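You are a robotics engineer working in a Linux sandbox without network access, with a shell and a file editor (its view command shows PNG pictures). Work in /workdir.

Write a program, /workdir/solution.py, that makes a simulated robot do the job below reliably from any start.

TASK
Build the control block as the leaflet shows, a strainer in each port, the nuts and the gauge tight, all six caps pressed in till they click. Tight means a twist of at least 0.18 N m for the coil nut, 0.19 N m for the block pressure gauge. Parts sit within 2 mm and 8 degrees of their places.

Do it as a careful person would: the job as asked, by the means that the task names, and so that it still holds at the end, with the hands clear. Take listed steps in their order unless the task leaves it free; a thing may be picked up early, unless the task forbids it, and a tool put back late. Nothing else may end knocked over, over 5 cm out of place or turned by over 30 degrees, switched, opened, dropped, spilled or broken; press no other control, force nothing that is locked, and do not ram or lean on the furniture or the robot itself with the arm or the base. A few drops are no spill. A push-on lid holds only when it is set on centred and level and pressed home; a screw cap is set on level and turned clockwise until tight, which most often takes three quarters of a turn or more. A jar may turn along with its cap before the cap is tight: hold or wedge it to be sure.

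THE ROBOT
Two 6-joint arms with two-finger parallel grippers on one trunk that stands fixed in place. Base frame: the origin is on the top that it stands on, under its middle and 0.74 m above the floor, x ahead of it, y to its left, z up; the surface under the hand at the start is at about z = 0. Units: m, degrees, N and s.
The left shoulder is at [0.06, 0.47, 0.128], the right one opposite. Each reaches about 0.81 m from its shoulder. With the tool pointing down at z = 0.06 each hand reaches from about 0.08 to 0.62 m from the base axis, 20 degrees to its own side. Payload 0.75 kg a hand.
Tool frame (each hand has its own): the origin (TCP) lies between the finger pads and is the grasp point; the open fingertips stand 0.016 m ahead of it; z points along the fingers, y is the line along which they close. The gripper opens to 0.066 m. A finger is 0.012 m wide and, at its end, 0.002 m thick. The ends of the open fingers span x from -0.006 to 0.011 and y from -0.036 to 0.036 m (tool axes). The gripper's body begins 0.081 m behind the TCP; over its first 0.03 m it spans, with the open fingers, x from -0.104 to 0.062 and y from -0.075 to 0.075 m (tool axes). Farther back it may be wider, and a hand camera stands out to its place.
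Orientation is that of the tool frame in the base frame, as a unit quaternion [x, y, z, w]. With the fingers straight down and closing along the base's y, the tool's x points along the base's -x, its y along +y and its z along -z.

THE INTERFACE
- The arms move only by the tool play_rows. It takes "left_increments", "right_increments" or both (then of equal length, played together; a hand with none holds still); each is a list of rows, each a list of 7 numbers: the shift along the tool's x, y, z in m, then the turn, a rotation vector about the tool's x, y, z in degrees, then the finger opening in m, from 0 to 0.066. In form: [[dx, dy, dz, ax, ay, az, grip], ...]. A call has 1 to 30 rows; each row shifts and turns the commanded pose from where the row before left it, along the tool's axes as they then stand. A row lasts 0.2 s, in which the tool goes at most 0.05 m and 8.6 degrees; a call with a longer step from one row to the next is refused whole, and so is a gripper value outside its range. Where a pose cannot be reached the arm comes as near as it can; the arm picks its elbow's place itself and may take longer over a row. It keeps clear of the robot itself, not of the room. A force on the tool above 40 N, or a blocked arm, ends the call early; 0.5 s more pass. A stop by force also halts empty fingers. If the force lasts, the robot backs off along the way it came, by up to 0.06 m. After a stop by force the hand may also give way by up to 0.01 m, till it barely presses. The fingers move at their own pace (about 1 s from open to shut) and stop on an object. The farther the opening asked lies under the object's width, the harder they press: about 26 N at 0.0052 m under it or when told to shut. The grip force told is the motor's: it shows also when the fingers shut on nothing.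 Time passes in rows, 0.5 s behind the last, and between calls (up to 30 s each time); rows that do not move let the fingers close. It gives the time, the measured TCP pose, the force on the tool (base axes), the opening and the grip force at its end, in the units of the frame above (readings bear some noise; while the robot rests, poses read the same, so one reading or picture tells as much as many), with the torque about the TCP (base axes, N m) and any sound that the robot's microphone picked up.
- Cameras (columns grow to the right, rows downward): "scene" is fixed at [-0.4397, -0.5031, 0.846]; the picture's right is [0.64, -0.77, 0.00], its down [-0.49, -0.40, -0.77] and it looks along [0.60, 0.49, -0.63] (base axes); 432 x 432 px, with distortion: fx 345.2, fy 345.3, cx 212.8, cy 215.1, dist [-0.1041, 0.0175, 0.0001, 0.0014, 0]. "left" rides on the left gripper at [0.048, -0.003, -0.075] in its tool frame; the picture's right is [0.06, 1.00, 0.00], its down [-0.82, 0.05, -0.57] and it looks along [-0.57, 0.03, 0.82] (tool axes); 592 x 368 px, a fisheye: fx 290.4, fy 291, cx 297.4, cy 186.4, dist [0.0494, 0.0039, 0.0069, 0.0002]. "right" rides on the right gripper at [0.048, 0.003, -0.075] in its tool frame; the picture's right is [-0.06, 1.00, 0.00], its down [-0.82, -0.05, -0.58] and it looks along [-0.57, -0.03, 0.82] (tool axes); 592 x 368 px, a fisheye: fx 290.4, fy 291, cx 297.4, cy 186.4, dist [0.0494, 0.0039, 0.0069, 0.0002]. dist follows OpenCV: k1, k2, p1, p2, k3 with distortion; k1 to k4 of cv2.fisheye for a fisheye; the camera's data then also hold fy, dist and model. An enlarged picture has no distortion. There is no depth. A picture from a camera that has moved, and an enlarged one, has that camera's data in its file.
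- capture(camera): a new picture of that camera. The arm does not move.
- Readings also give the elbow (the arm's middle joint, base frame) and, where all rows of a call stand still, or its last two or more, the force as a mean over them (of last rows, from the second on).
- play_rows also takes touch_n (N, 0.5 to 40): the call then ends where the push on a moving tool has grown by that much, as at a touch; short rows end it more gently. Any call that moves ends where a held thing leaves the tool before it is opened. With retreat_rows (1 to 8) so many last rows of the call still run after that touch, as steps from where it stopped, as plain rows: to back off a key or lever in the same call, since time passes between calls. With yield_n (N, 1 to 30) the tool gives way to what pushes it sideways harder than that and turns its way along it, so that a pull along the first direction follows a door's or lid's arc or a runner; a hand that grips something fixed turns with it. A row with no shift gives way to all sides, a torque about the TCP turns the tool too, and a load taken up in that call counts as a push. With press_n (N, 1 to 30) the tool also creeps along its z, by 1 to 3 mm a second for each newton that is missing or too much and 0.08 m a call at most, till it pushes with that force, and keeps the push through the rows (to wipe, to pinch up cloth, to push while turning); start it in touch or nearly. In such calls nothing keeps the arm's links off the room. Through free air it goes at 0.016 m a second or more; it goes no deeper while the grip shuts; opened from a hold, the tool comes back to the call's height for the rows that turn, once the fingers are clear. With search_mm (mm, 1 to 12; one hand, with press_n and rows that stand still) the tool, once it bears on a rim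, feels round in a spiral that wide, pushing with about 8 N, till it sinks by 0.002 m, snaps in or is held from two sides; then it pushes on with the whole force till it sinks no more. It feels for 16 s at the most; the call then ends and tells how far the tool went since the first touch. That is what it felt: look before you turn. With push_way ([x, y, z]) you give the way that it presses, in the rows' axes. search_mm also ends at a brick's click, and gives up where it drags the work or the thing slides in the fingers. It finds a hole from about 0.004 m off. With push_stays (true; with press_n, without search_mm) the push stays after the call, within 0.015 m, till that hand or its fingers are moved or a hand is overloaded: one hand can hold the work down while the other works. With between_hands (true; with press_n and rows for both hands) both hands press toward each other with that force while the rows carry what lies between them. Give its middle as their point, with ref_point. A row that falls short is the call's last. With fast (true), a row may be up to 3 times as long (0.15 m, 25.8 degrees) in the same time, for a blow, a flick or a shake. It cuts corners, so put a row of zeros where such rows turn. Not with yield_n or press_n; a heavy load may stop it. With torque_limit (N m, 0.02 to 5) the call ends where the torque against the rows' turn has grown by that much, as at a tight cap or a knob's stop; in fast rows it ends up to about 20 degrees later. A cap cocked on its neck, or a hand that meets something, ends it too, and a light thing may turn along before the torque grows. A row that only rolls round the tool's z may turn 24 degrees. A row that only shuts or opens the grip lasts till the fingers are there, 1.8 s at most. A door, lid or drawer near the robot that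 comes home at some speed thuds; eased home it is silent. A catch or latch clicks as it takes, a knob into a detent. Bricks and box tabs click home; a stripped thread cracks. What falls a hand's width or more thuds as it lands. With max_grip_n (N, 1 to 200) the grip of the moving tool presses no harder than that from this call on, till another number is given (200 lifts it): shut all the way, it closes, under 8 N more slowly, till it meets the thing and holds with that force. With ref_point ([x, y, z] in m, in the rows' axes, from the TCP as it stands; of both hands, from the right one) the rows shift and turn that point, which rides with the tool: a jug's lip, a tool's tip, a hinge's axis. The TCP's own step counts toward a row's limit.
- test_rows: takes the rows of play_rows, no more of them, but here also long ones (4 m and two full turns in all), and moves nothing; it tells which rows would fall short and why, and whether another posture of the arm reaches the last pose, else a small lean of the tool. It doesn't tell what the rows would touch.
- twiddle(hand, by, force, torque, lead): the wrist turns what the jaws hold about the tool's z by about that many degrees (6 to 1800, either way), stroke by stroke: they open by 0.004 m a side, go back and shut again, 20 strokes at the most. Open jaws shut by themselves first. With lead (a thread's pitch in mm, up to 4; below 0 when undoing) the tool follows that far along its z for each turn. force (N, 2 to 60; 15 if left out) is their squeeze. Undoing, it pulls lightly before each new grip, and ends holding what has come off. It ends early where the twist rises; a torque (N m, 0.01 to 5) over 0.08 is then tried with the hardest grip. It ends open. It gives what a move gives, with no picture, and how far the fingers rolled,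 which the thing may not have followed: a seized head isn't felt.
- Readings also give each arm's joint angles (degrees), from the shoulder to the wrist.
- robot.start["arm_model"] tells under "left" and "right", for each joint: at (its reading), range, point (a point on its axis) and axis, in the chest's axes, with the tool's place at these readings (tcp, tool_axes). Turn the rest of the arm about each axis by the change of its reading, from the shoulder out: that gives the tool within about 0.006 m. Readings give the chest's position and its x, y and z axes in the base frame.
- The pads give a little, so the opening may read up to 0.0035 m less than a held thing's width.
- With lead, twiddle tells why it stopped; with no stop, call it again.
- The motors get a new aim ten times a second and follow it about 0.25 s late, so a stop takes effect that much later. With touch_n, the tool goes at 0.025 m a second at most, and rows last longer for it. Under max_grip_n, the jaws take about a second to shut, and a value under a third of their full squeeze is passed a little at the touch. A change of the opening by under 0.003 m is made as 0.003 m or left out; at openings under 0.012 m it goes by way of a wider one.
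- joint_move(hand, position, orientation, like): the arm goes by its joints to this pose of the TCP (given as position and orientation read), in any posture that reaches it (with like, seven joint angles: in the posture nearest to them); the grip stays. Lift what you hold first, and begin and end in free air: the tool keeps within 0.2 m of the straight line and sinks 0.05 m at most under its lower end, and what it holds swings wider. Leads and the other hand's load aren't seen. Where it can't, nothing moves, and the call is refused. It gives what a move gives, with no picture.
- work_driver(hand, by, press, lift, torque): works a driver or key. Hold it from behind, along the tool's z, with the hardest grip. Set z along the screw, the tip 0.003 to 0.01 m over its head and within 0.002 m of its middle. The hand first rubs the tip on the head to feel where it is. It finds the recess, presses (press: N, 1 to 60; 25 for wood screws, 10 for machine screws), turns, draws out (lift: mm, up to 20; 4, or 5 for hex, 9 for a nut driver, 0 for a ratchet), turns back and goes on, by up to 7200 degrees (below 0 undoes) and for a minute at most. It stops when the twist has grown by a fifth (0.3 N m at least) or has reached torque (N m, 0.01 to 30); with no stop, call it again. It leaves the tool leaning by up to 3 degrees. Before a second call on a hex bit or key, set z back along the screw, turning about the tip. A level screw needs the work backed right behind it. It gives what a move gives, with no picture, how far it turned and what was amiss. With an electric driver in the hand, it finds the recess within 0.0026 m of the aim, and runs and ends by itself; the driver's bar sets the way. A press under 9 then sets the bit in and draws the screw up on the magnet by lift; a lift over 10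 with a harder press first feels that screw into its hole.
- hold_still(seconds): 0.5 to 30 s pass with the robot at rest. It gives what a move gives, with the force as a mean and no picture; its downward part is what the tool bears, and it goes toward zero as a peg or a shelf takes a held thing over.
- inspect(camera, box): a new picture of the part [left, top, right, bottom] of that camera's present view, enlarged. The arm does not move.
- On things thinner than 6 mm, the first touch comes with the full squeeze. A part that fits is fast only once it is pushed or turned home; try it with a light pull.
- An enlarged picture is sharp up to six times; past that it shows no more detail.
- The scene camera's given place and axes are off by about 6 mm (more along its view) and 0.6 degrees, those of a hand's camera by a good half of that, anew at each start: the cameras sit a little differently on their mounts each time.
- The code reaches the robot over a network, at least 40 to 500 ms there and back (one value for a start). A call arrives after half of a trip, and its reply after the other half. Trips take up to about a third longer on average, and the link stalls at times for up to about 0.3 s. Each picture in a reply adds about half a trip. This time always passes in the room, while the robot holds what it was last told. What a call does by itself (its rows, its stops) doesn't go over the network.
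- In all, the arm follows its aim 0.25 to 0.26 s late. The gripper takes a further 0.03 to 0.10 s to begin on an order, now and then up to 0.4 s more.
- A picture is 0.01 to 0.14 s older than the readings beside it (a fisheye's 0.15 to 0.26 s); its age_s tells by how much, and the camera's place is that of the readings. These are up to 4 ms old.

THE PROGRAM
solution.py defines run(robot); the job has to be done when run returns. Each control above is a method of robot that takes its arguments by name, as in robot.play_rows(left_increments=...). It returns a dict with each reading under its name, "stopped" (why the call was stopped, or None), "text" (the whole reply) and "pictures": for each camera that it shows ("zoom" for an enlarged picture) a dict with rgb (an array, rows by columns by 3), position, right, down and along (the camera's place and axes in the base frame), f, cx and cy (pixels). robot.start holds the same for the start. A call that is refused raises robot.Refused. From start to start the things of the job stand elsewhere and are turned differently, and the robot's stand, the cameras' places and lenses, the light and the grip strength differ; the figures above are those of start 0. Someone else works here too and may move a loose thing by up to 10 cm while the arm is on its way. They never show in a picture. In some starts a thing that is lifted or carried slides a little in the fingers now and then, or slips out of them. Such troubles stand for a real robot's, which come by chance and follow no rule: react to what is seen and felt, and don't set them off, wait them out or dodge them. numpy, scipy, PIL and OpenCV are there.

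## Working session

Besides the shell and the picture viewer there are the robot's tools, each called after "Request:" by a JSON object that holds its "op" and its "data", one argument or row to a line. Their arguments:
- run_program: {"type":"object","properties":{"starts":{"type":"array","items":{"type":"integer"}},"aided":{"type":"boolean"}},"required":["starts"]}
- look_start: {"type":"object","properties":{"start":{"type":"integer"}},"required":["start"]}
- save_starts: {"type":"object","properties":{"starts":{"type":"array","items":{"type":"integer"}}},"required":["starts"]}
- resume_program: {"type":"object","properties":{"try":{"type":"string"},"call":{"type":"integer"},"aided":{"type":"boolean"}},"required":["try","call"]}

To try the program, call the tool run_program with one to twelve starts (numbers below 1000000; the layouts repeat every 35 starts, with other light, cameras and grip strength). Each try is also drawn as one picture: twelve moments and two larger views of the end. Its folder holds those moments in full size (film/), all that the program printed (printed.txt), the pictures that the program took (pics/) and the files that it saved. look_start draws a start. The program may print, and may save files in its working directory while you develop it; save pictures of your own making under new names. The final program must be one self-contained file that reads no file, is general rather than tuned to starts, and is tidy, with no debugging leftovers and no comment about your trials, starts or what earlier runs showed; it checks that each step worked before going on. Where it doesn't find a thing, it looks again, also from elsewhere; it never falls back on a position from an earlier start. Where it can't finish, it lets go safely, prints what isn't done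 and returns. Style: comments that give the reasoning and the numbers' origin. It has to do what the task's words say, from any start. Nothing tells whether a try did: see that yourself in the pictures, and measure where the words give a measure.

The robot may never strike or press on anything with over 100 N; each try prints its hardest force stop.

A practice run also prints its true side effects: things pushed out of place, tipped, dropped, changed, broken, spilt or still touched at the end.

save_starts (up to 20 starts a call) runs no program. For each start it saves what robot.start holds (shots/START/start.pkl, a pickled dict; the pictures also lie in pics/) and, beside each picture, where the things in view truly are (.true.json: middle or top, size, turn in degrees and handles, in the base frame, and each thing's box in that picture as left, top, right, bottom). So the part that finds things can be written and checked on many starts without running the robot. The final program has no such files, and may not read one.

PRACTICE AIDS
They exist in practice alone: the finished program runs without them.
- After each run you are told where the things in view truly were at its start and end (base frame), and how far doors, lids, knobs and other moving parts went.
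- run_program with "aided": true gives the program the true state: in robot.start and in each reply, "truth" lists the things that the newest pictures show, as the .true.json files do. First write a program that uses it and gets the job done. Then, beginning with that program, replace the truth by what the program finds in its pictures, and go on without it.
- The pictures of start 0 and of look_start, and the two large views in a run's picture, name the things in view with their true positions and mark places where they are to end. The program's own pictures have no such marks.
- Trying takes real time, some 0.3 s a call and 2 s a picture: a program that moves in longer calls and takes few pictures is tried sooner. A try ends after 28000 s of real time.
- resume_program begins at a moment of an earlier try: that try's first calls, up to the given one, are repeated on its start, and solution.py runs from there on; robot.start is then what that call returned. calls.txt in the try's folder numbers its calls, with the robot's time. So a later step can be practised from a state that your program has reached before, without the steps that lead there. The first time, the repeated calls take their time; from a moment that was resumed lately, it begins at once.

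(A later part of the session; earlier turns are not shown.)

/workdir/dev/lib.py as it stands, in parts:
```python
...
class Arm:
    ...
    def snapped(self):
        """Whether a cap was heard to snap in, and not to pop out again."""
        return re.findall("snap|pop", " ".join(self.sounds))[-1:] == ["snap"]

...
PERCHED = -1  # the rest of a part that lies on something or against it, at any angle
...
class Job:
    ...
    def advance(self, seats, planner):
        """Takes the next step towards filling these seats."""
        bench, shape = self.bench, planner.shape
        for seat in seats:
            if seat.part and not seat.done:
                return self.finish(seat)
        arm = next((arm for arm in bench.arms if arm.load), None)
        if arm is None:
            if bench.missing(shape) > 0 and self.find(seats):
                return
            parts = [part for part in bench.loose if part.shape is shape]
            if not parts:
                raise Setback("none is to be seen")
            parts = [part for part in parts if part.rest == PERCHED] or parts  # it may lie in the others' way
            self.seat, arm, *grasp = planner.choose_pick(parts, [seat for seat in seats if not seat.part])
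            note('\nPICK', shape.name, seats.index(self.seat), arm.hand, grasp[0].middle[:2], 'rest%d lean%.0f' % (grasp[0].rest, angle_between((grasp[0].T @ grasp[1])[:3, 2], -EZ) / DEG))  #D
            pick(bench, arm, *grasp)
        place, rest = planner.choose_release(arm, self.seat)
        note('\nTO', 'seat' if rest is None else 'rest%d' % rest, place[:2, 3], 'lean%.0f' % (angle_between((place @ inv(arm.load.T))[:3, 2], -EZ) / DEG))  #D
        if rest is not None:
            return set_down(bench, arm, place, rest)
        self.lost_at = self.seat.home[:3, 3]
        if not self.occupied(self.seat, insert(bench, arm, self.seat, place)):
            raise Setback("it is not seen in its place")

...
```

Request:
{"op": "run_program", "data": {
  "starts": [3,8,9,10,11,12,13,14,15,16],
  "aided": true
}}

```text
start 3: the program ran to its end; ended at 3557 s after 1750 calls; force stops 0; side effects: none; picture: runs/026_start3/film.png
truly, at the start (base frame, m): coil spacer middle [0.425, 0.348, 0.005], turned 159.0 degrees; valve coil middle [0.311, 0.299, 0.022], turned 111.0 degrees; port strainer middle [0.474, -0.332, 0.011], turned 5.0 degrees; coil spacer middle [0.161, 0.11, 0.005], turned 71.0 degrees; valve coil middle [0.48, 0.443, 0.022], turned 73.0 degrees; port strainer middle [0.07, -0.336, 0.011], turned -84.0 degrees; coil spacer middle [0.332, 0.388, 0.005], turned 145.0 degrees; valve coil middle [0.332, 0.554, 0.022], turned 137.0 degrees; port strainer middle [0.403, 0.114, 0.011], turned 44.0 degrees; coil nut middle [0.399, 0.164, 0.007], turned 38.0 degrees; terminal cap middle [0.279, -0.388, 0.01], turned -23.0 degrees; block port cap middle [0.435, 0.009, 0.012], turned -101.0 degrees; coil nut middle [0.234,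 0.126, 0.007], turned -120.0 degrees; terminal cap middle [0.08, 0.142, 0.01], turned 111.0 degrees; block port cap middle [0.175, -0.027, 0.012], turned 56.0 degrees; coil nut middle [0.141, 0.256, 0.007], turned -126.0 degrees
truly, at the end (base frame, m): coil spacer middle [0.345, 0.165, 0.07], turned 26.0 degrees; valve coil middle [0.334, 0.165, 0.096], turned -91.0 degrees; coil spacer middle [0.345, 0.1, 0.07], turned 162.0 degrees; valve coil middle [0.498, 0.09, 0.018], turned -129.0 degrees; coil spacer middle [0.345, 0.035, 0.07], turned 65.0 degrees; valve coil middle [0.334, 0.036, 0.096], turned -92.0 degrees; port strainer middle [0.284, 0.132, 0.036], turned -96.0 degrees; coil nut middle [0.399, 0.164, 0.007], turned 38.0 degrees; terminal cap middle [0.312, 0.08, 0.069], turned -8.0 degrees; block port cap middle [0.284, 0.067, 0.061], turned -130.0 degrees; coil nut middle [0.345, 0.035, 0.125], turned -139.0 degrees; terminal cap middle [0.08, 0.142, 0.01], turned 111.0 degrees; block port cap middle [0.284, 0.002, 0.061], turned -164.0 degrees; coil nut middle [0.345, 0.165, 0.125], turned -87.0 degrees; terminal cap middle [0.314, 0.036, 0.106], turned -101.0 degrees; block port cap middle [0.284, 0.133, 0.061], turned 146.0 degrees
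256 strainer: dropped on purpose
344 strainer: dropped on purpose
438 strainer: the strainer is not as it was seen before
952 spacer: dropped on purpose
done [3, 3, 1, 3, 3, 3, 3] setbacks 29 sim 3557 real 4198 cpu 212

start 8: the program ran to its end; ended at 3279 s after 1700 calls; force stops 0; side effects: none; picture: runs/026_start8/film.png
truly, at the start (base frame, m): coil spacer middle [0.29, 0.455, 0.005], turned 7.0 degrees; valve coil middle [0.277, 0.344, 0.022], turned 21.0 degrees; port strainer middle [0.31, -0.412, 0.011], turned 114.0 degrees; coil spacer middle [0.124, 0.31, 0.005], turned 25.0 degrees; valve coil middle [0.392, 0.214, 0.022], turned 140.0 degrees; port strainer middle [0.183, -0.303, 0.011], turned 100.0 degrees; coil spacer middle [0.344, 0.302, 0.005], turned -161.0 degrees; valve coil middle [0.411, 0.433, 0.022], turned -146.0 degrees; port strainer middle [0.131, -0.304, 0.011], turned 79.0 degrees; coil nut middle [0.188, 0.345, 0.007], turned 179.0 degrees; terminal cap middle [0.402, -0.135, 0.01], turned -80.0 degrees; block port cap middle [0.214, -0.454, 0.012], turned 28.0 degrees; coil nut middle [0.485, 0.286, 0.007], turned -116.0 degrees; terminal cap middle [0.284, -0.248, 0.01], turned -96.0 degrees; block port cap middle [0.199, 0.076, 0.012], turned 163.0 degrees; coil nut middle [0.214, 0.237, 0.007], turned 53.0 degrees
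truly, at the end (base frame, m): 
250 strainer: dropped on purpose
279 strainer: dropped on purpose
292 strainer: the strainer is not as it was seen before
330 strainer: the strainer is not as it was seen before
done [3, 3, 1, 3, 3, 3, 3] setbacks 35 sim 3279 real 3980 cpu 155

start 9: the program ran to its end; ended at 2202 s after 1134 calls; force stops 0; side effects: none; picture: runs/026_start9/film.png
truly, at the start (base frame, m): coil spacer middle [0.241, 0.223, 0.005], turned 162.0 degrees; valve coil middle [0.468, 0.3, 0.022], turned 2.0 degrees; port strainer middle [0.439, -0.008, 0.011], turned 6.0 degrees; coil spacer middle [0.168, 0.079, 0.005], turned -96.0 degrees; valve coil middle [0.298, 0.343, 0.022], turned -180.0 degrees; port strainer middle [0.433, -0.102, 0.011], turned 123.0 degrees; coil spacer middle [0.029, 0.146, 0.005], turned 25.0 degrees; valve coil middle [0.352, 0.25, 0.022], turned 134.0 degrees; port strainer middle [0.255, -0.247, 0.011], turned 179.0 degrees; coil nut middle [0.249, 0.424, 0.007], turned 93.0 degrees; terminal cap middle [0.489, -0.347, 0.01], turned 99.0 degrees; block port cap middle [0.154, 0.008, 0.012], turned -145.0 degrees; coil nut middle [0.126, 0.284, 0.007], turned -174.0 degrees; terminal cap middle [0.128, -0.264, 0.01], turned 114.0 degrees; block port cap middle [0.219, -0.361, 0.012], turned -117.0 degrees; coil nut middle [0.084, 0.111, 0.007], turned -117.0 degrees
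truly, at the end (base frame, m): 
281 strainer: dropped on purpose
301 strainer: no grip gets a strainer to its place
301 strainer: no grip gets a strainer to its place
301 strainer: no grip gets a strainer to its place
done [3, 3, 1, 3, 3, 3, 3] setbacks 36 sim 2202 real 2522 cpu 148

start 10: the program ran to its end; ended at 5253 s after 2746 calls; force stops 0; side effects: cb nut2 on the floor; cb cover2 on the floor; picture: runs/026_start10/film.png
truly, at the start (base frame, m): coil spacer middle [0.084, 0.25, 0.005], turned -91.0 degrees; valve coil middle [0.351, 0.229, 0.022], turned 166.0 degrees; port strainer middle [0.261, -0.388, 0.011], turned -123.0 degrees; coil spacer middle [0.143, 0.021, 0.005], turned 158.0 degrees; valve coil middle [0.44, 0.395, 0.022], turned -85.0 degrees; port strainer middle [-0.002, -0.352, 0.011], turned 57.0 degrees; coil spacer middle [0.401, 0.119, 0.005], turned -120.0 degrees; valve coil middle [0.225, 0.054, 0.022], turned 153.0 degrees; port strainer middle [0.106, -0.35, 0.011], turned 62.0 degrees; coil nut middle [0.38, 0.308, 0.007], turned 42.0 degrees; terminal cap middle [0.541, -0.332, 0.01], turned -169.0 degrees; block port cap middle [0.358, -0.203, 0.012], turned -99.0 degrees; coil nut middle [0.402, 0.051, 0.007], turned 2.0 degrees; terminal cap middle [0.24, -0.058, 0.01], turned -30.0 degrees; block port cap middle [0.241, -0.112, 0.012], turned 53.0 degrees; coil nut middle [0.154, 0.333, 0.007], turned -29.0 degrees
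truly, at the end (base frame, m): coil spacer middle [0.345, 0.065, 0.07], turned 8.0 degrees; valve coil middle [0.334, 0.065, 0.096], turned -90.0 degrees; coil spacer middle [0.345, 0.0, 0.07], turned -159.0 degrees; valve coil middle [0.333, 0.0, 0.096], turned -90.0 degrees; coil spacer middle [0.329, -0.037, 0.062], turned 66.0 degrees; valve coil middle [0.333, -0.066, 0.088], turned -85.0 degrees; coil nut middle [0.345, 0.065, 0.125], turned 40.0 degrees; terminal cap middle [0.314, 0.065, 0.106], turned 79.0 degrees; block port cap middle [0.284, 0.032, 0.061], turned 41.0 degrees; coil nut middle [0.345, -0.065, 0.117], turned -141.0 degrees; terminal cap middle [0.313, -0.068, 0.098], turned -105.0 degrees; block port cap middle [0.284, -0.033, 0.061], turned -36.0 degrees; coil nut middle [-0.988, -7.911, -0.726], turned 92.0 degrees; terminal cap middle [-2.136, -0.209, -0.73], turned 167.0 degrees; block port cap middle [0.284, -0.098, 0.061], turned 103.0 degrees; block pressure gauge middle [0.345, -0.132, 0.069], turned 53.0 degrees
232 strainer: dropped on purpose
281 strainer: dropped on purpose
742 spacer: dropped on purpose
823 spacer: dropped on purpose
done [3, 3, 1, 3, 3, 3, 3] setbacks 29 sim 5253 real 5423 cpu 254

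start 11: the program ran to its end; ended at 3938 s after 2231 calls; force stops 0; side effects: cb spacer0 on the floor; picture: runs/026_start11/film.png
truly, at the start (base frame, m): coil spacer middle [0.219, -0.013, 0.005], turned -171.0 degrees; valve coil middle [0.408, 0.09, 0.022], turned 175.0 degrees; port strainer middle [0.406, -0.073, 0.011], turned 119.0 degrees; coil spacer middle [0.39, 0.384, 0.005], turned -126.0 degrees; valve coil middle [0.355, 0.268, 0.022], turned -86.0 degrees; port strainer middle [0.121, -0.329, 0.011], turned -141.0 degrees; coil spacer middle [0.369, 0.455, 0.005], turned 76.0 degrees; valve coil middle [0.22, 0.292, 0.022], turned 147.0 degrees; port strainer middle [0.173, 0.075, 0.011], turned -34.0 degrees; coil nut middle [0.287, 0.256, 0.007], turned -61.0 degrees; terminal cap middle [0.438, -0.236, 0.01], turned 118.0 degrees; block port cap middle [0.104, 0.054, 0.012], turned -142.0 degrees; coil nut middle [0.242, 0.13, 0.007], turned 33.0 degrees; terminal cap middle [0.23, -0.226, 0.01], turned -106.0 degrees; block port cap middle [0.212, -0.112, 0.012], turned 175.0 degrees; coil nut middle [0.27, 0.398, 0.007], turned -87.0 degrees
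truly, at the end (base frame, m): coil spacer middle [1.308, -1.624, -0.726], turned -88.0 degrees; valve coil middle [0.412, 0.056, 0.022], turned 43.0 degrees; port strainer middle [0.284, 0.133, 0.036], turned 149.0 degrees; coil spacer middle [0.346, 0.165, 0.07], turned -179.0 degrees; valve coil middle [0.334, 0.1, 0.087], turned -90.0 degrees; coil spacer middle [0.345, 0.034, 0.07], turned 58.0 degrees; valve coil middle [0.334, 0.035, 0.096], turned -93.0 degrees; port strainer middle [0.284, 0.067, 0.036], turned -169.0 degrees; coil nut middle [0.345, 0.1, 0.131], turned 68.0 degrees; terminal cap middle [0.271, 0.186, 0.067], turned 82.0 degrees; block port cap middle [0.284, 0.132, 0.061], turned 128.0 degrees; coil nut middle [0.345, 0.035, 0.125], turned -155.0 degrees; terminal cap middle [0.218, -0.05, 0.01], turned 99.0 degrees; block port cap middle [0.284, 0.067, 0.061], turned 116.0 degrees; coil nut middle [0.277, 0.409, 0.014], turned -25.0 degrees; terminal cap middle [0.314, 0.1, 0.097], turned 170.0 degrees
198 strainer: the strainer has slid in the fingers
205 strainer: dropped on purpose
236 strainer: dropped on purpose
420 strainer: the strainer is not as it was seen before
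done [3, 3, 1, 3, 3, 3, 3] setbacks 38 sim 3938 real 4577 cpu 237

start 12: the program ran to its end; ended at 2779 s after 1445 calls; force stops 0; side effects: none; picture: runs/026_start12/film.png
truly, at the start (base frame, m): coil spacer middle [0.26, 0.384, 0.005], turned 38.0 degrees; valve coil middle [0.073, 0.164, 0.022], turned 84.0 degrees; port strainer middle [0.223, -0.071, 0.011], turned 75.0 degrees; coil spacer middle [0.145, 0.296, 0.005], turned 64.0 degrees; valve coil middle [0.114, 0.053, 0.022], turned -64.0 degrees; port strainer middle [0.199, 0.1, 0.011], turned -66.0 degrees; coil spacer middle [0.238, 0.284, 0.005], turned -92.0 degrees; valve coil middle [0.355, 0.464, 0.022], turned 48.0 degrees; port strainer middle [0.532, -0.298, 0.011], turned -96.0 degrees; coil nut middle [0.321, 0.25, 0.007], turned -143.0 degrees; terminal cap middle [0.184, -0.206, 0.01], turned -180.0 degrees; block port cap middle [0.443, 0.101, 0.012], turned -27.0 degrees; coil nut middle [0.336, 0.303, 0.007], turned 15.0 degrees; terminal cap middle [0.234, -0.218, 0.01], turned 105.0 degrees; block port cap middle [0.139, -0.228, 0.012], turned -109.0 degrees; coil nut middle [0.173, 0.217, 0.007], turned 3.0 degrees
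truly, at the end (base frame, m): coil spacer middle [0.345, 0.1, 0.07], turned -80.0 degrees; valve coil middle [0.333, 0.035, 0.096], turned -90.0 degrees; port strainer middle [0.284, 0.003, 0.036], turned -14.0 degrees; coil spacer middle [0.345, 0.035, 0.07], turned 152.0 degrees; valve coil middle [0.333, 0.1, 0.096], turned -90.0 degrees; port strainer middle [0.284, 0.132, 0.036], turned 33.0 degrees; coil spacer middle [0.345, 0.165, 0.07], turned -123.0 degrees; valve coil middle [0.334, 0.165, 0.096], turned -90.0 degrees; port strainer middle [0.365, -0.102, 0.007], turned 74.0 degrees; coil nut middle [0.345, 0.165, 0.125], turned -29.0 degrees; terminal cap middle [0.313, 0.036, 0.106], turned -67.0 degrees; block port cap middle [0.284, 0.132, 0.061], turned 163.0 degrees; coil nut middle [0.345, 0.1, 0.125], turned -48.0 degrees; terminal cap middle [0.314, 0.165, 0.106], turned 19.0 degrees; block port cap middle [0.284, 0.002, 0.061], turned -88.0 degrees; coil nut middle [0.345, 0.035, 0.125], turned 76.0 degrees
250 strainer: dropped on purpose
303 strainer: dropped on purpose
362 strainer: no grip gets a strainer to its place
366 strainer: no grip gets a strainer to its place
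done [3, 3, 1, 3, 3, 3, 3] setbacks 22 sim 2778 real 3166 cpu 213

start 13: the program ran to its end; ended at 2163 s after 1183 calls; force stops 0; side effects: none; picture: runs/026_start13/film.png
truly, at the start (base frame, m): coil spacer middle [0.139, 0.102, 0.005], turned -82.0 degrees; valve coil middle [0.147, 0.255, 0.022], turned -74.0 degrees; port strainer middle [0.122, -0.126, 0.011], turned -20.0 degrees; coil spacer middle [0.051, 0.323, 0.005], turned -61.0 degrees; valve coil middle [0.306, 0.296, 0.022], turned 117.0 degrees; port strainer middle [0.4, 0.098, 0.011], turned -122.0 degrees; coil spacer middle [0.452, 0.441, 0.005], turned 164.0 degrees; valve coil middle [0.137, 0.332, 0.022], turned 165.0 degrees; port strainer middle [0.228, -0.398, 0.011], turned -51.0 degrees; coil nut middle [0.273, 0.43, 0.007], turned 5.0 degrees; terminal cap middle [0.195, -0.146, 0.009], turned -172.0 degrees; block port cap middle [0.191, -0.069, 0.012], turned 97.0 degrees; coil nut middle [0.374, 0.205, 0.007], turned -99.0 degrees; terminal cap middle [0.177, -0.02, 0.01], turned 20.0 degrees; block port cap middle [0.384, 0.006, 0.012], turned -167.0 degrees; coil nut middle [0.016, 0.144, 0.007], turned 169.0 degrees
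truly, at the end (base frame, m): 
256 strainer: dropped on purpose
278 strainer: no grip gets a strainer to its place
278 strainer: no grip gets a strainer to its place
278 strainer: no grip gets a strainer to its place
done [3, 3, 1, 3, 3, 3, 3] setbacks 35 sim 2163 real 2585 cpu 234

start 14: the program ran to its end; ended at 2747 s after 1504 calls; force stops 0; side effects: none; picture: runs/026_start14/film.png
truly, at the start (base frame, m): coil spacer middle [0.12, 0.011, 0.005], turned 141.0 degrees; valve coil middle [0.512, 0.344, 0.022], turned -110.0 degrees; port strainer middle [0.034, -0.097, 0.011], turned 156.0 degrees; coil spacer middle [0.169, 0.219, 0.005], turned 74.0 degrees; valve coil middle [0.341, 0.242, 0.022], turned 82.0 degrees; port strainer middle [0.213, -0.105, 0.011], turned 103.0 degrees; coil spacer middle [0.38, 0.44, 0.005], turned 153.0 degrees; valve coil middle [0.364, 0.342, 0.022], turned -142.0 degrees; port strainer middle [0.209, -0.071, 0.011], turned 9.0 degrees; coil nut middle [0.243, 0.205, 0.007], turned 132.0 degrees; terminal cap middle [0.428, 0.138, 0.01], turned 73.0 degrees; block port cap middle [0.17, 0.1, 0.012], turned 20.0 degrees; coil nut middle [0.285, 0.328, 0.007], turned 67.0 degrees; terminal cap middle [0.268, -0.231, 0.01], turned 35.0 degrees; block port cap middle [0.102, -0.206, 0.012], turned 16.0 degrees; coil nut middle [0.042, 0.213, 0.007], turned -123.0 degrees
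truly, at the end (base frame, m): coil spacer middle [0.345, -0.016, 0.07], turned -88.0 degrees; valve coil middle [0.333, 0.116, 0.096], turned -93.0 degrees; port strainer middle [0.284, -0.048, 0.036], turned -28.0 degrees; coil spacer middle [0.345, 0.05, 0.07], turned -156.0 degrees; valve coil middle [0.425, 0.05, 0.022], turned -32.0 degrees; port strainer middle [0.284, 0.017, 0.036], turned 123.0 degrees; coil spacer middle [0.345, 0.115, 0.07], turned -114.0 degrees; valve coil middle [0.334, 0.05, 0.096], turned -90.0 degrees; port strainer middle [0.284, 0.083, 0.036], turned -109.0 degrees; coil nut middle [0.243, 0.205, 0.007], turned 132.0 degrees; terminal cap middle [0.235, -0.051, 0.01], turned -169.0 degrees; block port cap middle [0.284, 0.082, 0.061], turned -106.0 degrees; coil nut middle [0.055, 0.356, 0.013], turned 154.0 degrees; terminal cap middle [0.308, -0.003, 0.069], turned 172.0 degrees; block port cap middle [0.284, 0.017, 0.061], turned 76.0 degrees; coil nut middle [0.345, 0.05, 0.125], turned -165.0 degrees
238 strainer: dropped on purpose
275 strainer: dropped on purpose
376 strainer: the strainer is not as it was seen before
383 strainer: the strainer is not as it was seen before
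done [3, 3, 1, 3, 3, 3, 3] setbacks 32 sim 2747 real 3128 cpu 236

start 15: the program ran to its end; ended at 4560 s after 2190 calls; force stops 0; side effects: cb strainer0 on the floor; picture: runs/026_start15/film.png
truly, at the start (base frame, m): coil spacer middle [0.084, 0.236, 0.005], turned 27.0 degrees; valve coil middle [0.303, 0.389, 0.022], turned 34.0 degrees; port strainer middle [0.139, -0.319, 0.011], turned 179.0 degrees; coil spacer middle [0.424, 0.14, 0.005], turned 2.0 degrees; valve coil middle [0.46, 0.386, 0.022], turned 136.0 degrees; port strainer middle [0.242, 0.003, 0.011], turned -88.0 degrees; coil spacer middle [0.484, 0.514, 0.005], turned -158.0 degrees; valve coil middle [0.218, 0.544, 0.022], turned -73.0 degrees; port strainer middle [0.195, -0.245, 0.011], turned 0.0 degrees; coil nut middle [0.423, 0.302, 0.007], turned -49.0 degrees; terminal cap middle [0.197, 0.058, 0.01], turned -76.0 degrees; block port cap middle [0.404, -0.074, 0.012], turned 154.0 degrees; coil nut middle [0.32, 0.318, 0.007], turned -20.0 degrees; terminal cap middle [0.075, 0.016, 0.01], turned 161.0 degrees; block port cap middle [0.448, -0.187, 0.012], turned -37.0 degrees; coil nut middle [0.259, 0.459, 0.007], turned 178.0 degrees
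truly, at the end (base frame, m): coil spacer middle [0.346, 0.165, 0.07], turned 135.0 degrees; valve coil middle [0.334, 0.1, 0.088], turned -89.0 degrees; port strainer middle [0.206, -1.352, -0.733], turned -4.0 degrees; coil spacer middle [0.345, 0.035, 0.07], turned 21.0 degrees; valve coil middle [0.46, 0.386, 0.022], turned 136.0 degrees; port strainer middle [0.284, 0.132, 0.036], turned -177.0 degrees; coil spacer middle [0.325, 0.131, 0.062], turned 14.0 degrees; valve coil middle [0.334, 0.163, 0.102], turned -79.0 degrees; coil nut middle [0.423, 0.302, 0.007], turned -49.0 degrees; terminal cap middle [0.197, 0.058, 0.01], turned -76.0 degrees; block port cap middle [0.284, 0.067, 0.061], turned 34.0 degrees; coil nut middle [0.32, 0.318, 0.007], turned -20.0 degrees; terminal cap middle [0.075, 0.016, 0.01], turned 161.0 degrees; block port cap middle [0.284, 0.002, 0.061], turned 134.0 degrees; coil nut middle [0.259, 0.459, 0.007], turned 178.0 degrees; terminal cap middle [0.285, -0.309, 0.01], turned -107.0 degrees
206 strainer: the strainer is not as it was seen before
229 strainer: dropped on purpose
262 strainer: dropped on purpose
521 strainer: the strainer is not as it was seen before
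done [3, 3, 1, 3, 3, 3, 3] setbacks 29 sim 4560 real 4681 cpu 329

start 16: the program ran to its end; ended at 3796 s after 2091 calls; force stops 0; side effects: cb nut2 on the floor; picture: runs/026_start16/film.png
truly, at the start (base frame, m): coil spacer middle [0.217, -0.057, 0.005], turned -59.0 degrees; valve coil middle [0.171, 0.115, 0.022], turned -126.0 degrees; port strainer middle [0.412, -0.074, 0.011], turned -117.0 degrees; coil spacer middle [0.301, 0.199, 0.005], turned 34.0 degrees; valve coil middle [0.207, 0.28, 0.022], turned -48.0 degrees; port strainer middle [0.295, -0.199, 0.011], turned -122.0 degrees; coil spacer middle [0.494, 0.279, 0.005], turned 161.0 degrees; valve coil middle [0.383, 0.205, 0.022], turned 85.0 degrees; port strainer middle [0.159, -0.323, 0.011], turned 70.0 degrees; coil nut middle [0.422, 0.033, 0.007], turned -136.0 degrees; terminal cap middle [0.276, -0.423, 0.01], turned 8.0 degrees; block port cap middle [0.283, -0.377, 0.012], turned -17.0 degrees; coil nut middle [0.175, 0.187, 0.007], turned 11.0 degrees; terminal cap middle [0.227, -0.477, 0.01], turned -17.0 degrees; block port cap middle [0.561, -0.362, 0.012], turned 75.0 degrees; coil nut middle [0.289, 0.37, 0.007], turned -154.0 degrees
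truly, at the end (base frame, m): coil spacer middle [0.345, -0.065, 0.07], turned -48.0 degrees; valve coil middle [0.334, -0.065, 0.096], turned -91.0 degrees; port strainer middle [0.284, 0.033, 0.036], turned 32.0 degrees; coil spacer middle [0.345, 0.0, 0.07], turned -22.0 degrees; valve coil middle [0.333, 0.001, 0.096], turned -96.0 degrees; coil spacer middle [0.344, 0.065, 0.07], turned 32.0 degrees; valve coil middle [0.334, 0.065, 0.096], turned -90.0 degrees; coil nut middle [0.345, 0.0, 0.125], turned -83.0 degrees; terminal cap middle [0.313, 0.003, 0.106], turned -111.0 degrees; block port cap middle [0.284, 0.032, 0.061], turned 134.0 degrees; coil nut middle [0.345, 0.065, 0.125], turned -16.0 degrees; terminal cap middle [0.314, 0.065, 0.106], turned 48.0 degrees; block port cap middle [0.284, -0.032, 0.061], turned -64.0 degrees; coil nut middle [1.769, 0.848, -0.726], turned 171.0 degrees; terminal cap middle [0.314, -0.064, 0.106], turned 121.0 degrees; block port cap middle [0.284, -0.098, 0.061], turned 40.0 degrees
202 strainer: the strainer has slid in the fingers
208 strainer: dropped on purpose
239 strainer: dropped on purpose
665 spacer: dropped on purpose
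done [3, 3, 1, 3, 3, 3, 3] setbacks 20 sim 3796 real 4238 cpu 223
```

```bash
cd /workdir
for s in 3 8 9 10 11 12 13 14 15 16; do echo "== $s"; grep -E "DROP|PRINT|study|perched|PICK.*rest-1|CRASH" runs/026_start$s/log.txt | grep -v "on purpose" | sed -E 's/PRINT [a-z ]+: //; s/the (strainer|spacer|coil|nut|terminal cap|port cap) //; s/is not as it was seen before/notseen/; s/no grip gets a .* to its place/nogrip/; s/none is to be seen/none/; s/\.[0-9]([] ])/\1/g; s/fingers did not shut.*/noshut/; s/has slid.*/slid/; s/study [a-z ]+/study/; s/perched \[[^]]*\]/P/; s/PICK [a-z ]+ [0-9]/PICK/' | awk '{t=$1; $1=""; if ($0==last) {n++} else { if (n>1) printf "x%d", n; if ($2=="DROP") printf "\n%s", t; printf " |%s", substr($0,2,44); n=1; last=$0}} END{print ""}' | cut -c1-330; done
```

```text
== 3

256 |DROP strainer [338 113 194] |study[270 126 60] |P 0.80 [270 123 64] 0.75 |PICK left [270 123] rest-1 lean0
344 |DROP strainer [172 24 114] |notseen
952 |DROP spacer [348 129 167]
1122 |DROP spacer [336 38 165]
1195 |DROP coil [338 36 187]
1234 |DROP coil [341 107 220] |study[683 390 16] |P 0.50 None None |study[365 153 96] |study[346 66 91] |study[682 391 16] |P 0.50 None None |none |study[461 77 16] |P 0.83 [491 94 16] 0.73 |nogripx5 |PRINT SKIP coil: nogrip
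2447 |DROP nut [222 131 131]
2480 |DROP nut [253 126 141] |study[-70 151 5] |no free way for the armx2 |turns without getting tightx2 |PRINT SKIP nut: turns without getting tight
3218 |DROP terminal cap [116 -178 74] |it is not seen in its place |study[306 108 63] |P 0.85 [299 111 66] 0.90 |PICK left [299 111] rest-1 lean10 |it is not seen in its place |study[302 114 63] |P 0.86 [296 115 66] 0.90 |PICK left [296 115] rest-1 lean0
3521 |DROP terminal cap [296 114 132] |study[308 83 63] |P 0.78 [304 84 66] 0.74 |nogripx3 |PRINT SKIP terminal cap: nogrip
== 8

250 |DROP strainer [247 -60 135]
279 |DROP strainer [269 -119 189] |notseenx4 |PRINT SKIP strainer: notseen
758 |DROP spacer [370 91 179] |study[345 83 62] |P 0.84 [341 86 70] 0.80 |PICK left [341 86] rest-1 lean10 |notseen |study[340 105 132] |P 0.86 [341 86 68] 0.84 |PICK left [341 86] rest-1 lean10 |notseen |study[339 104 129] |P 0.87 [341 84 68] 0.82 |PICK left [341 84] rest-1 lean10 |notseenx3
1052 |DROP spacer [351 -16 165] |study[323 25 62] |P 0.90 [327 20 60] 0.90 |nogripx2 |PRINT SKIP spacer: nogrip
1157 |DROP coil [362 66 192] |study[455 -76 16]
1193 |DROP coil [347 43 197] |study[83 21 16]
1626 |DROP nut [425 161 152]
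1652 |DROP nut [365 141 187] |turns without getting tightx4 |PRINT SKIP nut: turns without getting tight
2957 |DROP terminal cap [325 -173 95]
3140 |DROP terminal cap [178 -22 132] |study[185 -34 5] |nogripx6 |PRINT SKIP terminal cap: nogrip
== 9

281 |DROP strainer [353 -90 195] |study[362 -91 85] |P 0.87 [353 -92 70] 0.85 |nogripx5 |PRINT SKIP strainer: nogrip
331 |DROP port cap [174 0 89] |the noshut |nogripx5 |PRINT SKIP port cap: nogrip
779 |DROP spacer [313 -26 169]
852 |DROP coil [340 66 186] |study[390 592 14] |study[96 284 14]
1019 |DROP coil [344 6 196] |study[455 -24 15] |notseenx2 |no room for the hand at the coil |nogripx5 |PRINT SKIP coil: nogrip
1286 |DROP nut [344 72 169]
1362 |DROP nut [341 157 77]
1776 |DROP terminal cap [243 -61 153]
1853 |DROP terminal cap [192 154 74] |it is not seen in its place |study[306 -72 63] |P 0.82 [300 -74 66] 0.79 |PICK right [300 -74] rest-1 lean10 |it is not seen in its place |study[300 -81 63] |P 0.82 [299 -74 67] 0.85 |PICK right [299 -74] rest-1 lean20 |it is not seen in its place |study[305 -72 61] |P 0.84 [297 -71 66] 0.87
== 10

232 |DROP strainer [276 -57 160] |study[326 -101 60] |P 0.86 [325 -102 63] 0.76 |PICK right [325 -102] rest-1 lean46
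281 |DROP strainer [280 10 143]
742 |DROP spacer [299 -25 154] |study[310 42 63] |P 0.90 [316 36 61] 0.87 |PICK left [316 36] rest-1 lean14
823 |DROP spacer [347 -60 161] |study[333 -35 63] |P 0.90 [335 -35 59] 0.87 |nogripx5 |PRINT SKIP spacer: nogrip
932 |DROP coil [360 79 188]
963 |DROP coil [350 63 196] |study[75 60 16] |slid
1433 |DROP nut [266 133 182] |study[585 595 5] |study[155 597 5]
1699 |DROP nut [407 43 227] |it is not seen in its place |none |study[425 596 5] |study[563 626 5] |study[563 670 5] |study[501 625 5] |nonex2 |PRINT SKIP nut: none
2704 |DROP terminal cap [233 -50 74] |notseen |it is not seen in its place |study[280 -74 62] |none |study[313 -89 63] |study[318 -126 61] |none |study[327 -92 61] |study[280 -75 62] |nonex3 |PRINT SKIP terminal cap: none
== 11
 |slid
205 |DROP strainer [285 125 159] |study[152 226 5]
236 |DROP strainer [402 -78 86] |notseenx2 |it is not seen at homex2
956 |DROP spacer [357 185 173] |study[177 222 5]
1024 |DROP spacer [344 94 175] |nonex5 |PRINT SKIP spacer: none
1988 |DROP coil [334 173 197]
2021 |DROP coil [357 39 211] |nogripx6 |PRINT SKIP coil: nogrip |stopped in row 8 (left hand): the held thing
2234 |DROP nut [234 122 97]
2262 |DROP nut [252 112 119] |turns without getting tightx3 |PRINT SKIP nut: turns without getting tight
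3138 |DROP terminal cap [204 -141 111] |it is not seen in its place |does not go into its place
3764 |DROP terminal cap [312 96 151] |study[278 92 62] |P 0.88 [278 94 64] 0.90 |PICK right [278 94] rest-1 lean50 |it is not seen in its place |study[304 168 61] |P 0.88 [304 174 66] 0.91 |PICK left [304 174] rest-1 lean10 |it is not seen in its place |PRINT SKIP terminal cap: it is not seen in i
== 12

250 |DROP strainer [338 -30 104] |study[350 -31 60] |P 0.88 [350 -32 63] 0.81 |PICK right [350 -32] rest-1 lean41
303 |DROP strainer [365 -35 123] |nogripx6 |PRINT SKIP strainer: nogrip |the gauge notseen |study[317 247 15] |P 0.63 None None |study[330 300 15] |P 0.37 None None |study[363 -96 29]
875 |DROP spacer [331 48 166] |study[355 89 121] |P 0.70 [318 95 60] 0.61 |PICK left [318 95] rest-1 lean23
1027 |DROP spacer [347 99 165] |study[341 104 133] |P 0.90 [346 98 125] 0.90 |PICK left [346 98] rest-1 lean19
1170 |DROP coil [315 107 192] |study[360 91 139] |P 0.79 [303 101 78] 0.53 |PICK left [303 101] rest-1 lean20 |notseen |study[298 102 72] |P 0.82 [297 98 79] 0.71 |PICK left [297 98] rest-1 lean11
1269 |DROP coil [335 45 189] |study[304 52 73] |P 0.85 [329 75 74] 0.73 |PICK right [329 75] rest-1 lean45 |notseen |study[358 151 137] |study[332 71 73] |P 0.88 [329 74 75] 0.71 |PICK left [329 74] rest-1 lean44 |notseen |study[362 76 96] |P 0.86 [328 75 73] 0.65 |PICK right [328 75] rest-1 lean34 |notseen
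2013 |DROP nut [196 200 83]
2040 |DROP nut [280 107 189]
2449 |DROP terminal cap [278 -136 105]
2614 |DROP terminal cap [265 70 137]
== 13

256 |DROP strainer [302 108 177] |study[288 125 102] |P 0.89 [286 90 64] 0.80 |nogripx5 |PRINT SKIP strainer: nogrip
311 |DROP port cap [113 -61 98] |the noshutx6 |PRINT SKIP port cap: the noshut
786 |DROP spacer [249 131 164] |study[250 110 62] |P 0.90 [249 110 60] 0.89 |PICK left [249 110] rest-1 lean31
870 |DROP coil [290 48 187] |study[296 5 119] |P 0.79 None None |study[295 64 138] |P 0.80 [285 49 129] 0.49 |PICK left [285 49] rest-1 lean5 |notseen |study[256 22 73] |P 0.65 None None |study[297 75 89] |P 0.33 None None |study[271 59 113] |P 0.63 None None |study[274 36 135] |P 0.57 None None |study[262 58 72] |P 0.59 None No
1556 |DROP coil [290 113 194] |nogripx6 |PRINT SKIP coil: nogrip
1596 |DROP nut [301 -5 168]
1823 |DROP terminal cap [119 87 109] |notseen
1929 |DROP terminal cap [161 104 125] |it is not seen in its place |study[262 -28 61] |P 0.88 [257 -26 66] 0.93 |PICK right [257 -26] rest-1 lean0 |it is not seen in its place |study[261 -27 63] |P 0.87 [256 -25 66] 0.91 |PICK right [256 -25] rest-1 lean10 |it is not seen in its place |PRINT SKIP terminal cap: it is not seen in 
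== 14

238 |DROP strainer [255 -15 118]
275 |DROP strainer [174 -114 110] |notseenx3
863 |DROP spacer [369 174 178]
939 |DROP spacer [348 121 166] |stopped in row 8 (left hand): the held thing
1061 |DROP coil [352 59 196] |study[348 66 141] |P 0.68 None None |study[350 76 107] |P 0.73 None None |study[327 53 77] |P 0.54 None None |study[615 645 14]
1404 |DROP coil [357 78 196] |study[355 87 79] |P 0.66 None None |study[274 95 71] |study[360 66 140] |P 0.79 [337 83 127] 0.64 |PICK left [337 83] rest-1 lean43 |nogripx6 |PRINT SKIP coil: nogrip
1799 |DROP nut [332 258 114]
1827 |DROP nut [285 96 190] |study[534 -678 5] |study[56 349 14] |P 0.77 [54 354 16] 0.69 |nogripx4 |PRINT SKIP nut: nogrip
2056 |DROP terminal cap [265 -234 76]
2294 |DROP terminal cap [249 -3 127] |it is not seen in its place |study[323 1 62] |P 0.86 [315 -1 66] 0.88 |PICK right [315 -1] rest-1 lean10 |it is not seen in its place |study[309 -13 63] |P 0.83 [307 -17 65] 0.80 |PICK right [307 -17] rest-1 lean10 |it is not seen in its place |study[312 -14 62] |P 0.82 [310 -17 65] 0.79 |PI
== 15
 |notseen
229 |DROP strainer [256 38 109]
262 |DROP strainer [273 -95 180] |study[345 -34 60] |study[279 130 62] |study[281 56 61] |study[598 -568 5] |notseen |study[284 59 62] |study[284 122 62] |study[285 59 60] |study[288 124 60] |notseen |study[288 128 61] |study[326 312 5] |study[284 -0 61] |study[517 -571 5] |study[281 60 60] |study[289 122 62] |study[285 -3 62] |
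3603 |DROP spacer [368 109 183]
4007 |DROP spacer [345 28 164] |none |study[351 104 134] |P 0.73 [326 128 58] 0.62 |nogripx5 |PRINT SKIP spacer: nogrip
4546 |DROP coil [346 159 188] |it is not seen at homex5 |PRINT SKIP coil: it is not seen at home
== 16
 |slid
208 |DROP strainer [283 -91 160]
239 |DROP strainer [224 -167 113]
665 |DROP spacer [286 -53 179] |study[352 -8 121] |P 0.73 [315 -5 67] 0.75 |PICK left [315 -5] rest-1 lean0
847 |DROP spacer [340 2 166]
981 |DROP coil [347 4 196] |study[332 -1 143] |P 0.87 [298 -114 71] 0.53 |PICK right [298 -114] rest-1 lean47 |notseen |study[308 -111 73] |P 0.86 [314 -97 95] 0.68 |PICK right [314 -97] rest-1 lean38
1136 |DROP coil [173 -150 123] |study[227 -344 16] |notseen
1526 |DROP nut [379 153 176]
1557 |DROP nut [287 85 186] |study[498 599 5] |study[107 531 165] |study[604 -656 5] |study[91 596 5]x2 |none |study[523 -658 5] |study[95 595 5] |nonex2 |study[585 598 5] |P 0.40 None None |study[77 597 5] |none |study[582 598 5] |none |study[510 -672 5] |study[94 595 5] |none |PRINT SKIP nut: none
3363 |DROP terminal cap [181 87 73]
3590 |DROP terminal cap [198 -83 101]
```

```bash
cd /workdir; ls; wc -l dev/src/*; ls runs | tail -30
```

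```text
dev
pics
runs
shots
solution.py
start0
tmp
   148 dev/src/10_geom.py
   303 dev/src/20_vision.py
   136 dev/src/25_parts.py
   225 dev/src/30_arm.py
   154 dev/src/40_room.py
   226 dev/src/50_detect.py
   297 dev/src/60_bench.py
   162 dev/src/70_plan.py
   251 dev/src/80_skills.py
   146 dev/src/90_run.py
  2048 total
020_start0
020_start5
021_start0
021_start1
021_start2
022_start0
022_start1
022_start2
023_start0
023_start1
023_start2
023_start3
023_start4
023_start5
023_start6
023_start7
023_start8
023_start9
024_start3
025_start10
026_start10
026_start11
026_start12
026_start13
026_start14
026_start15
026_start16
026_start3
026_start8
026_start9
```

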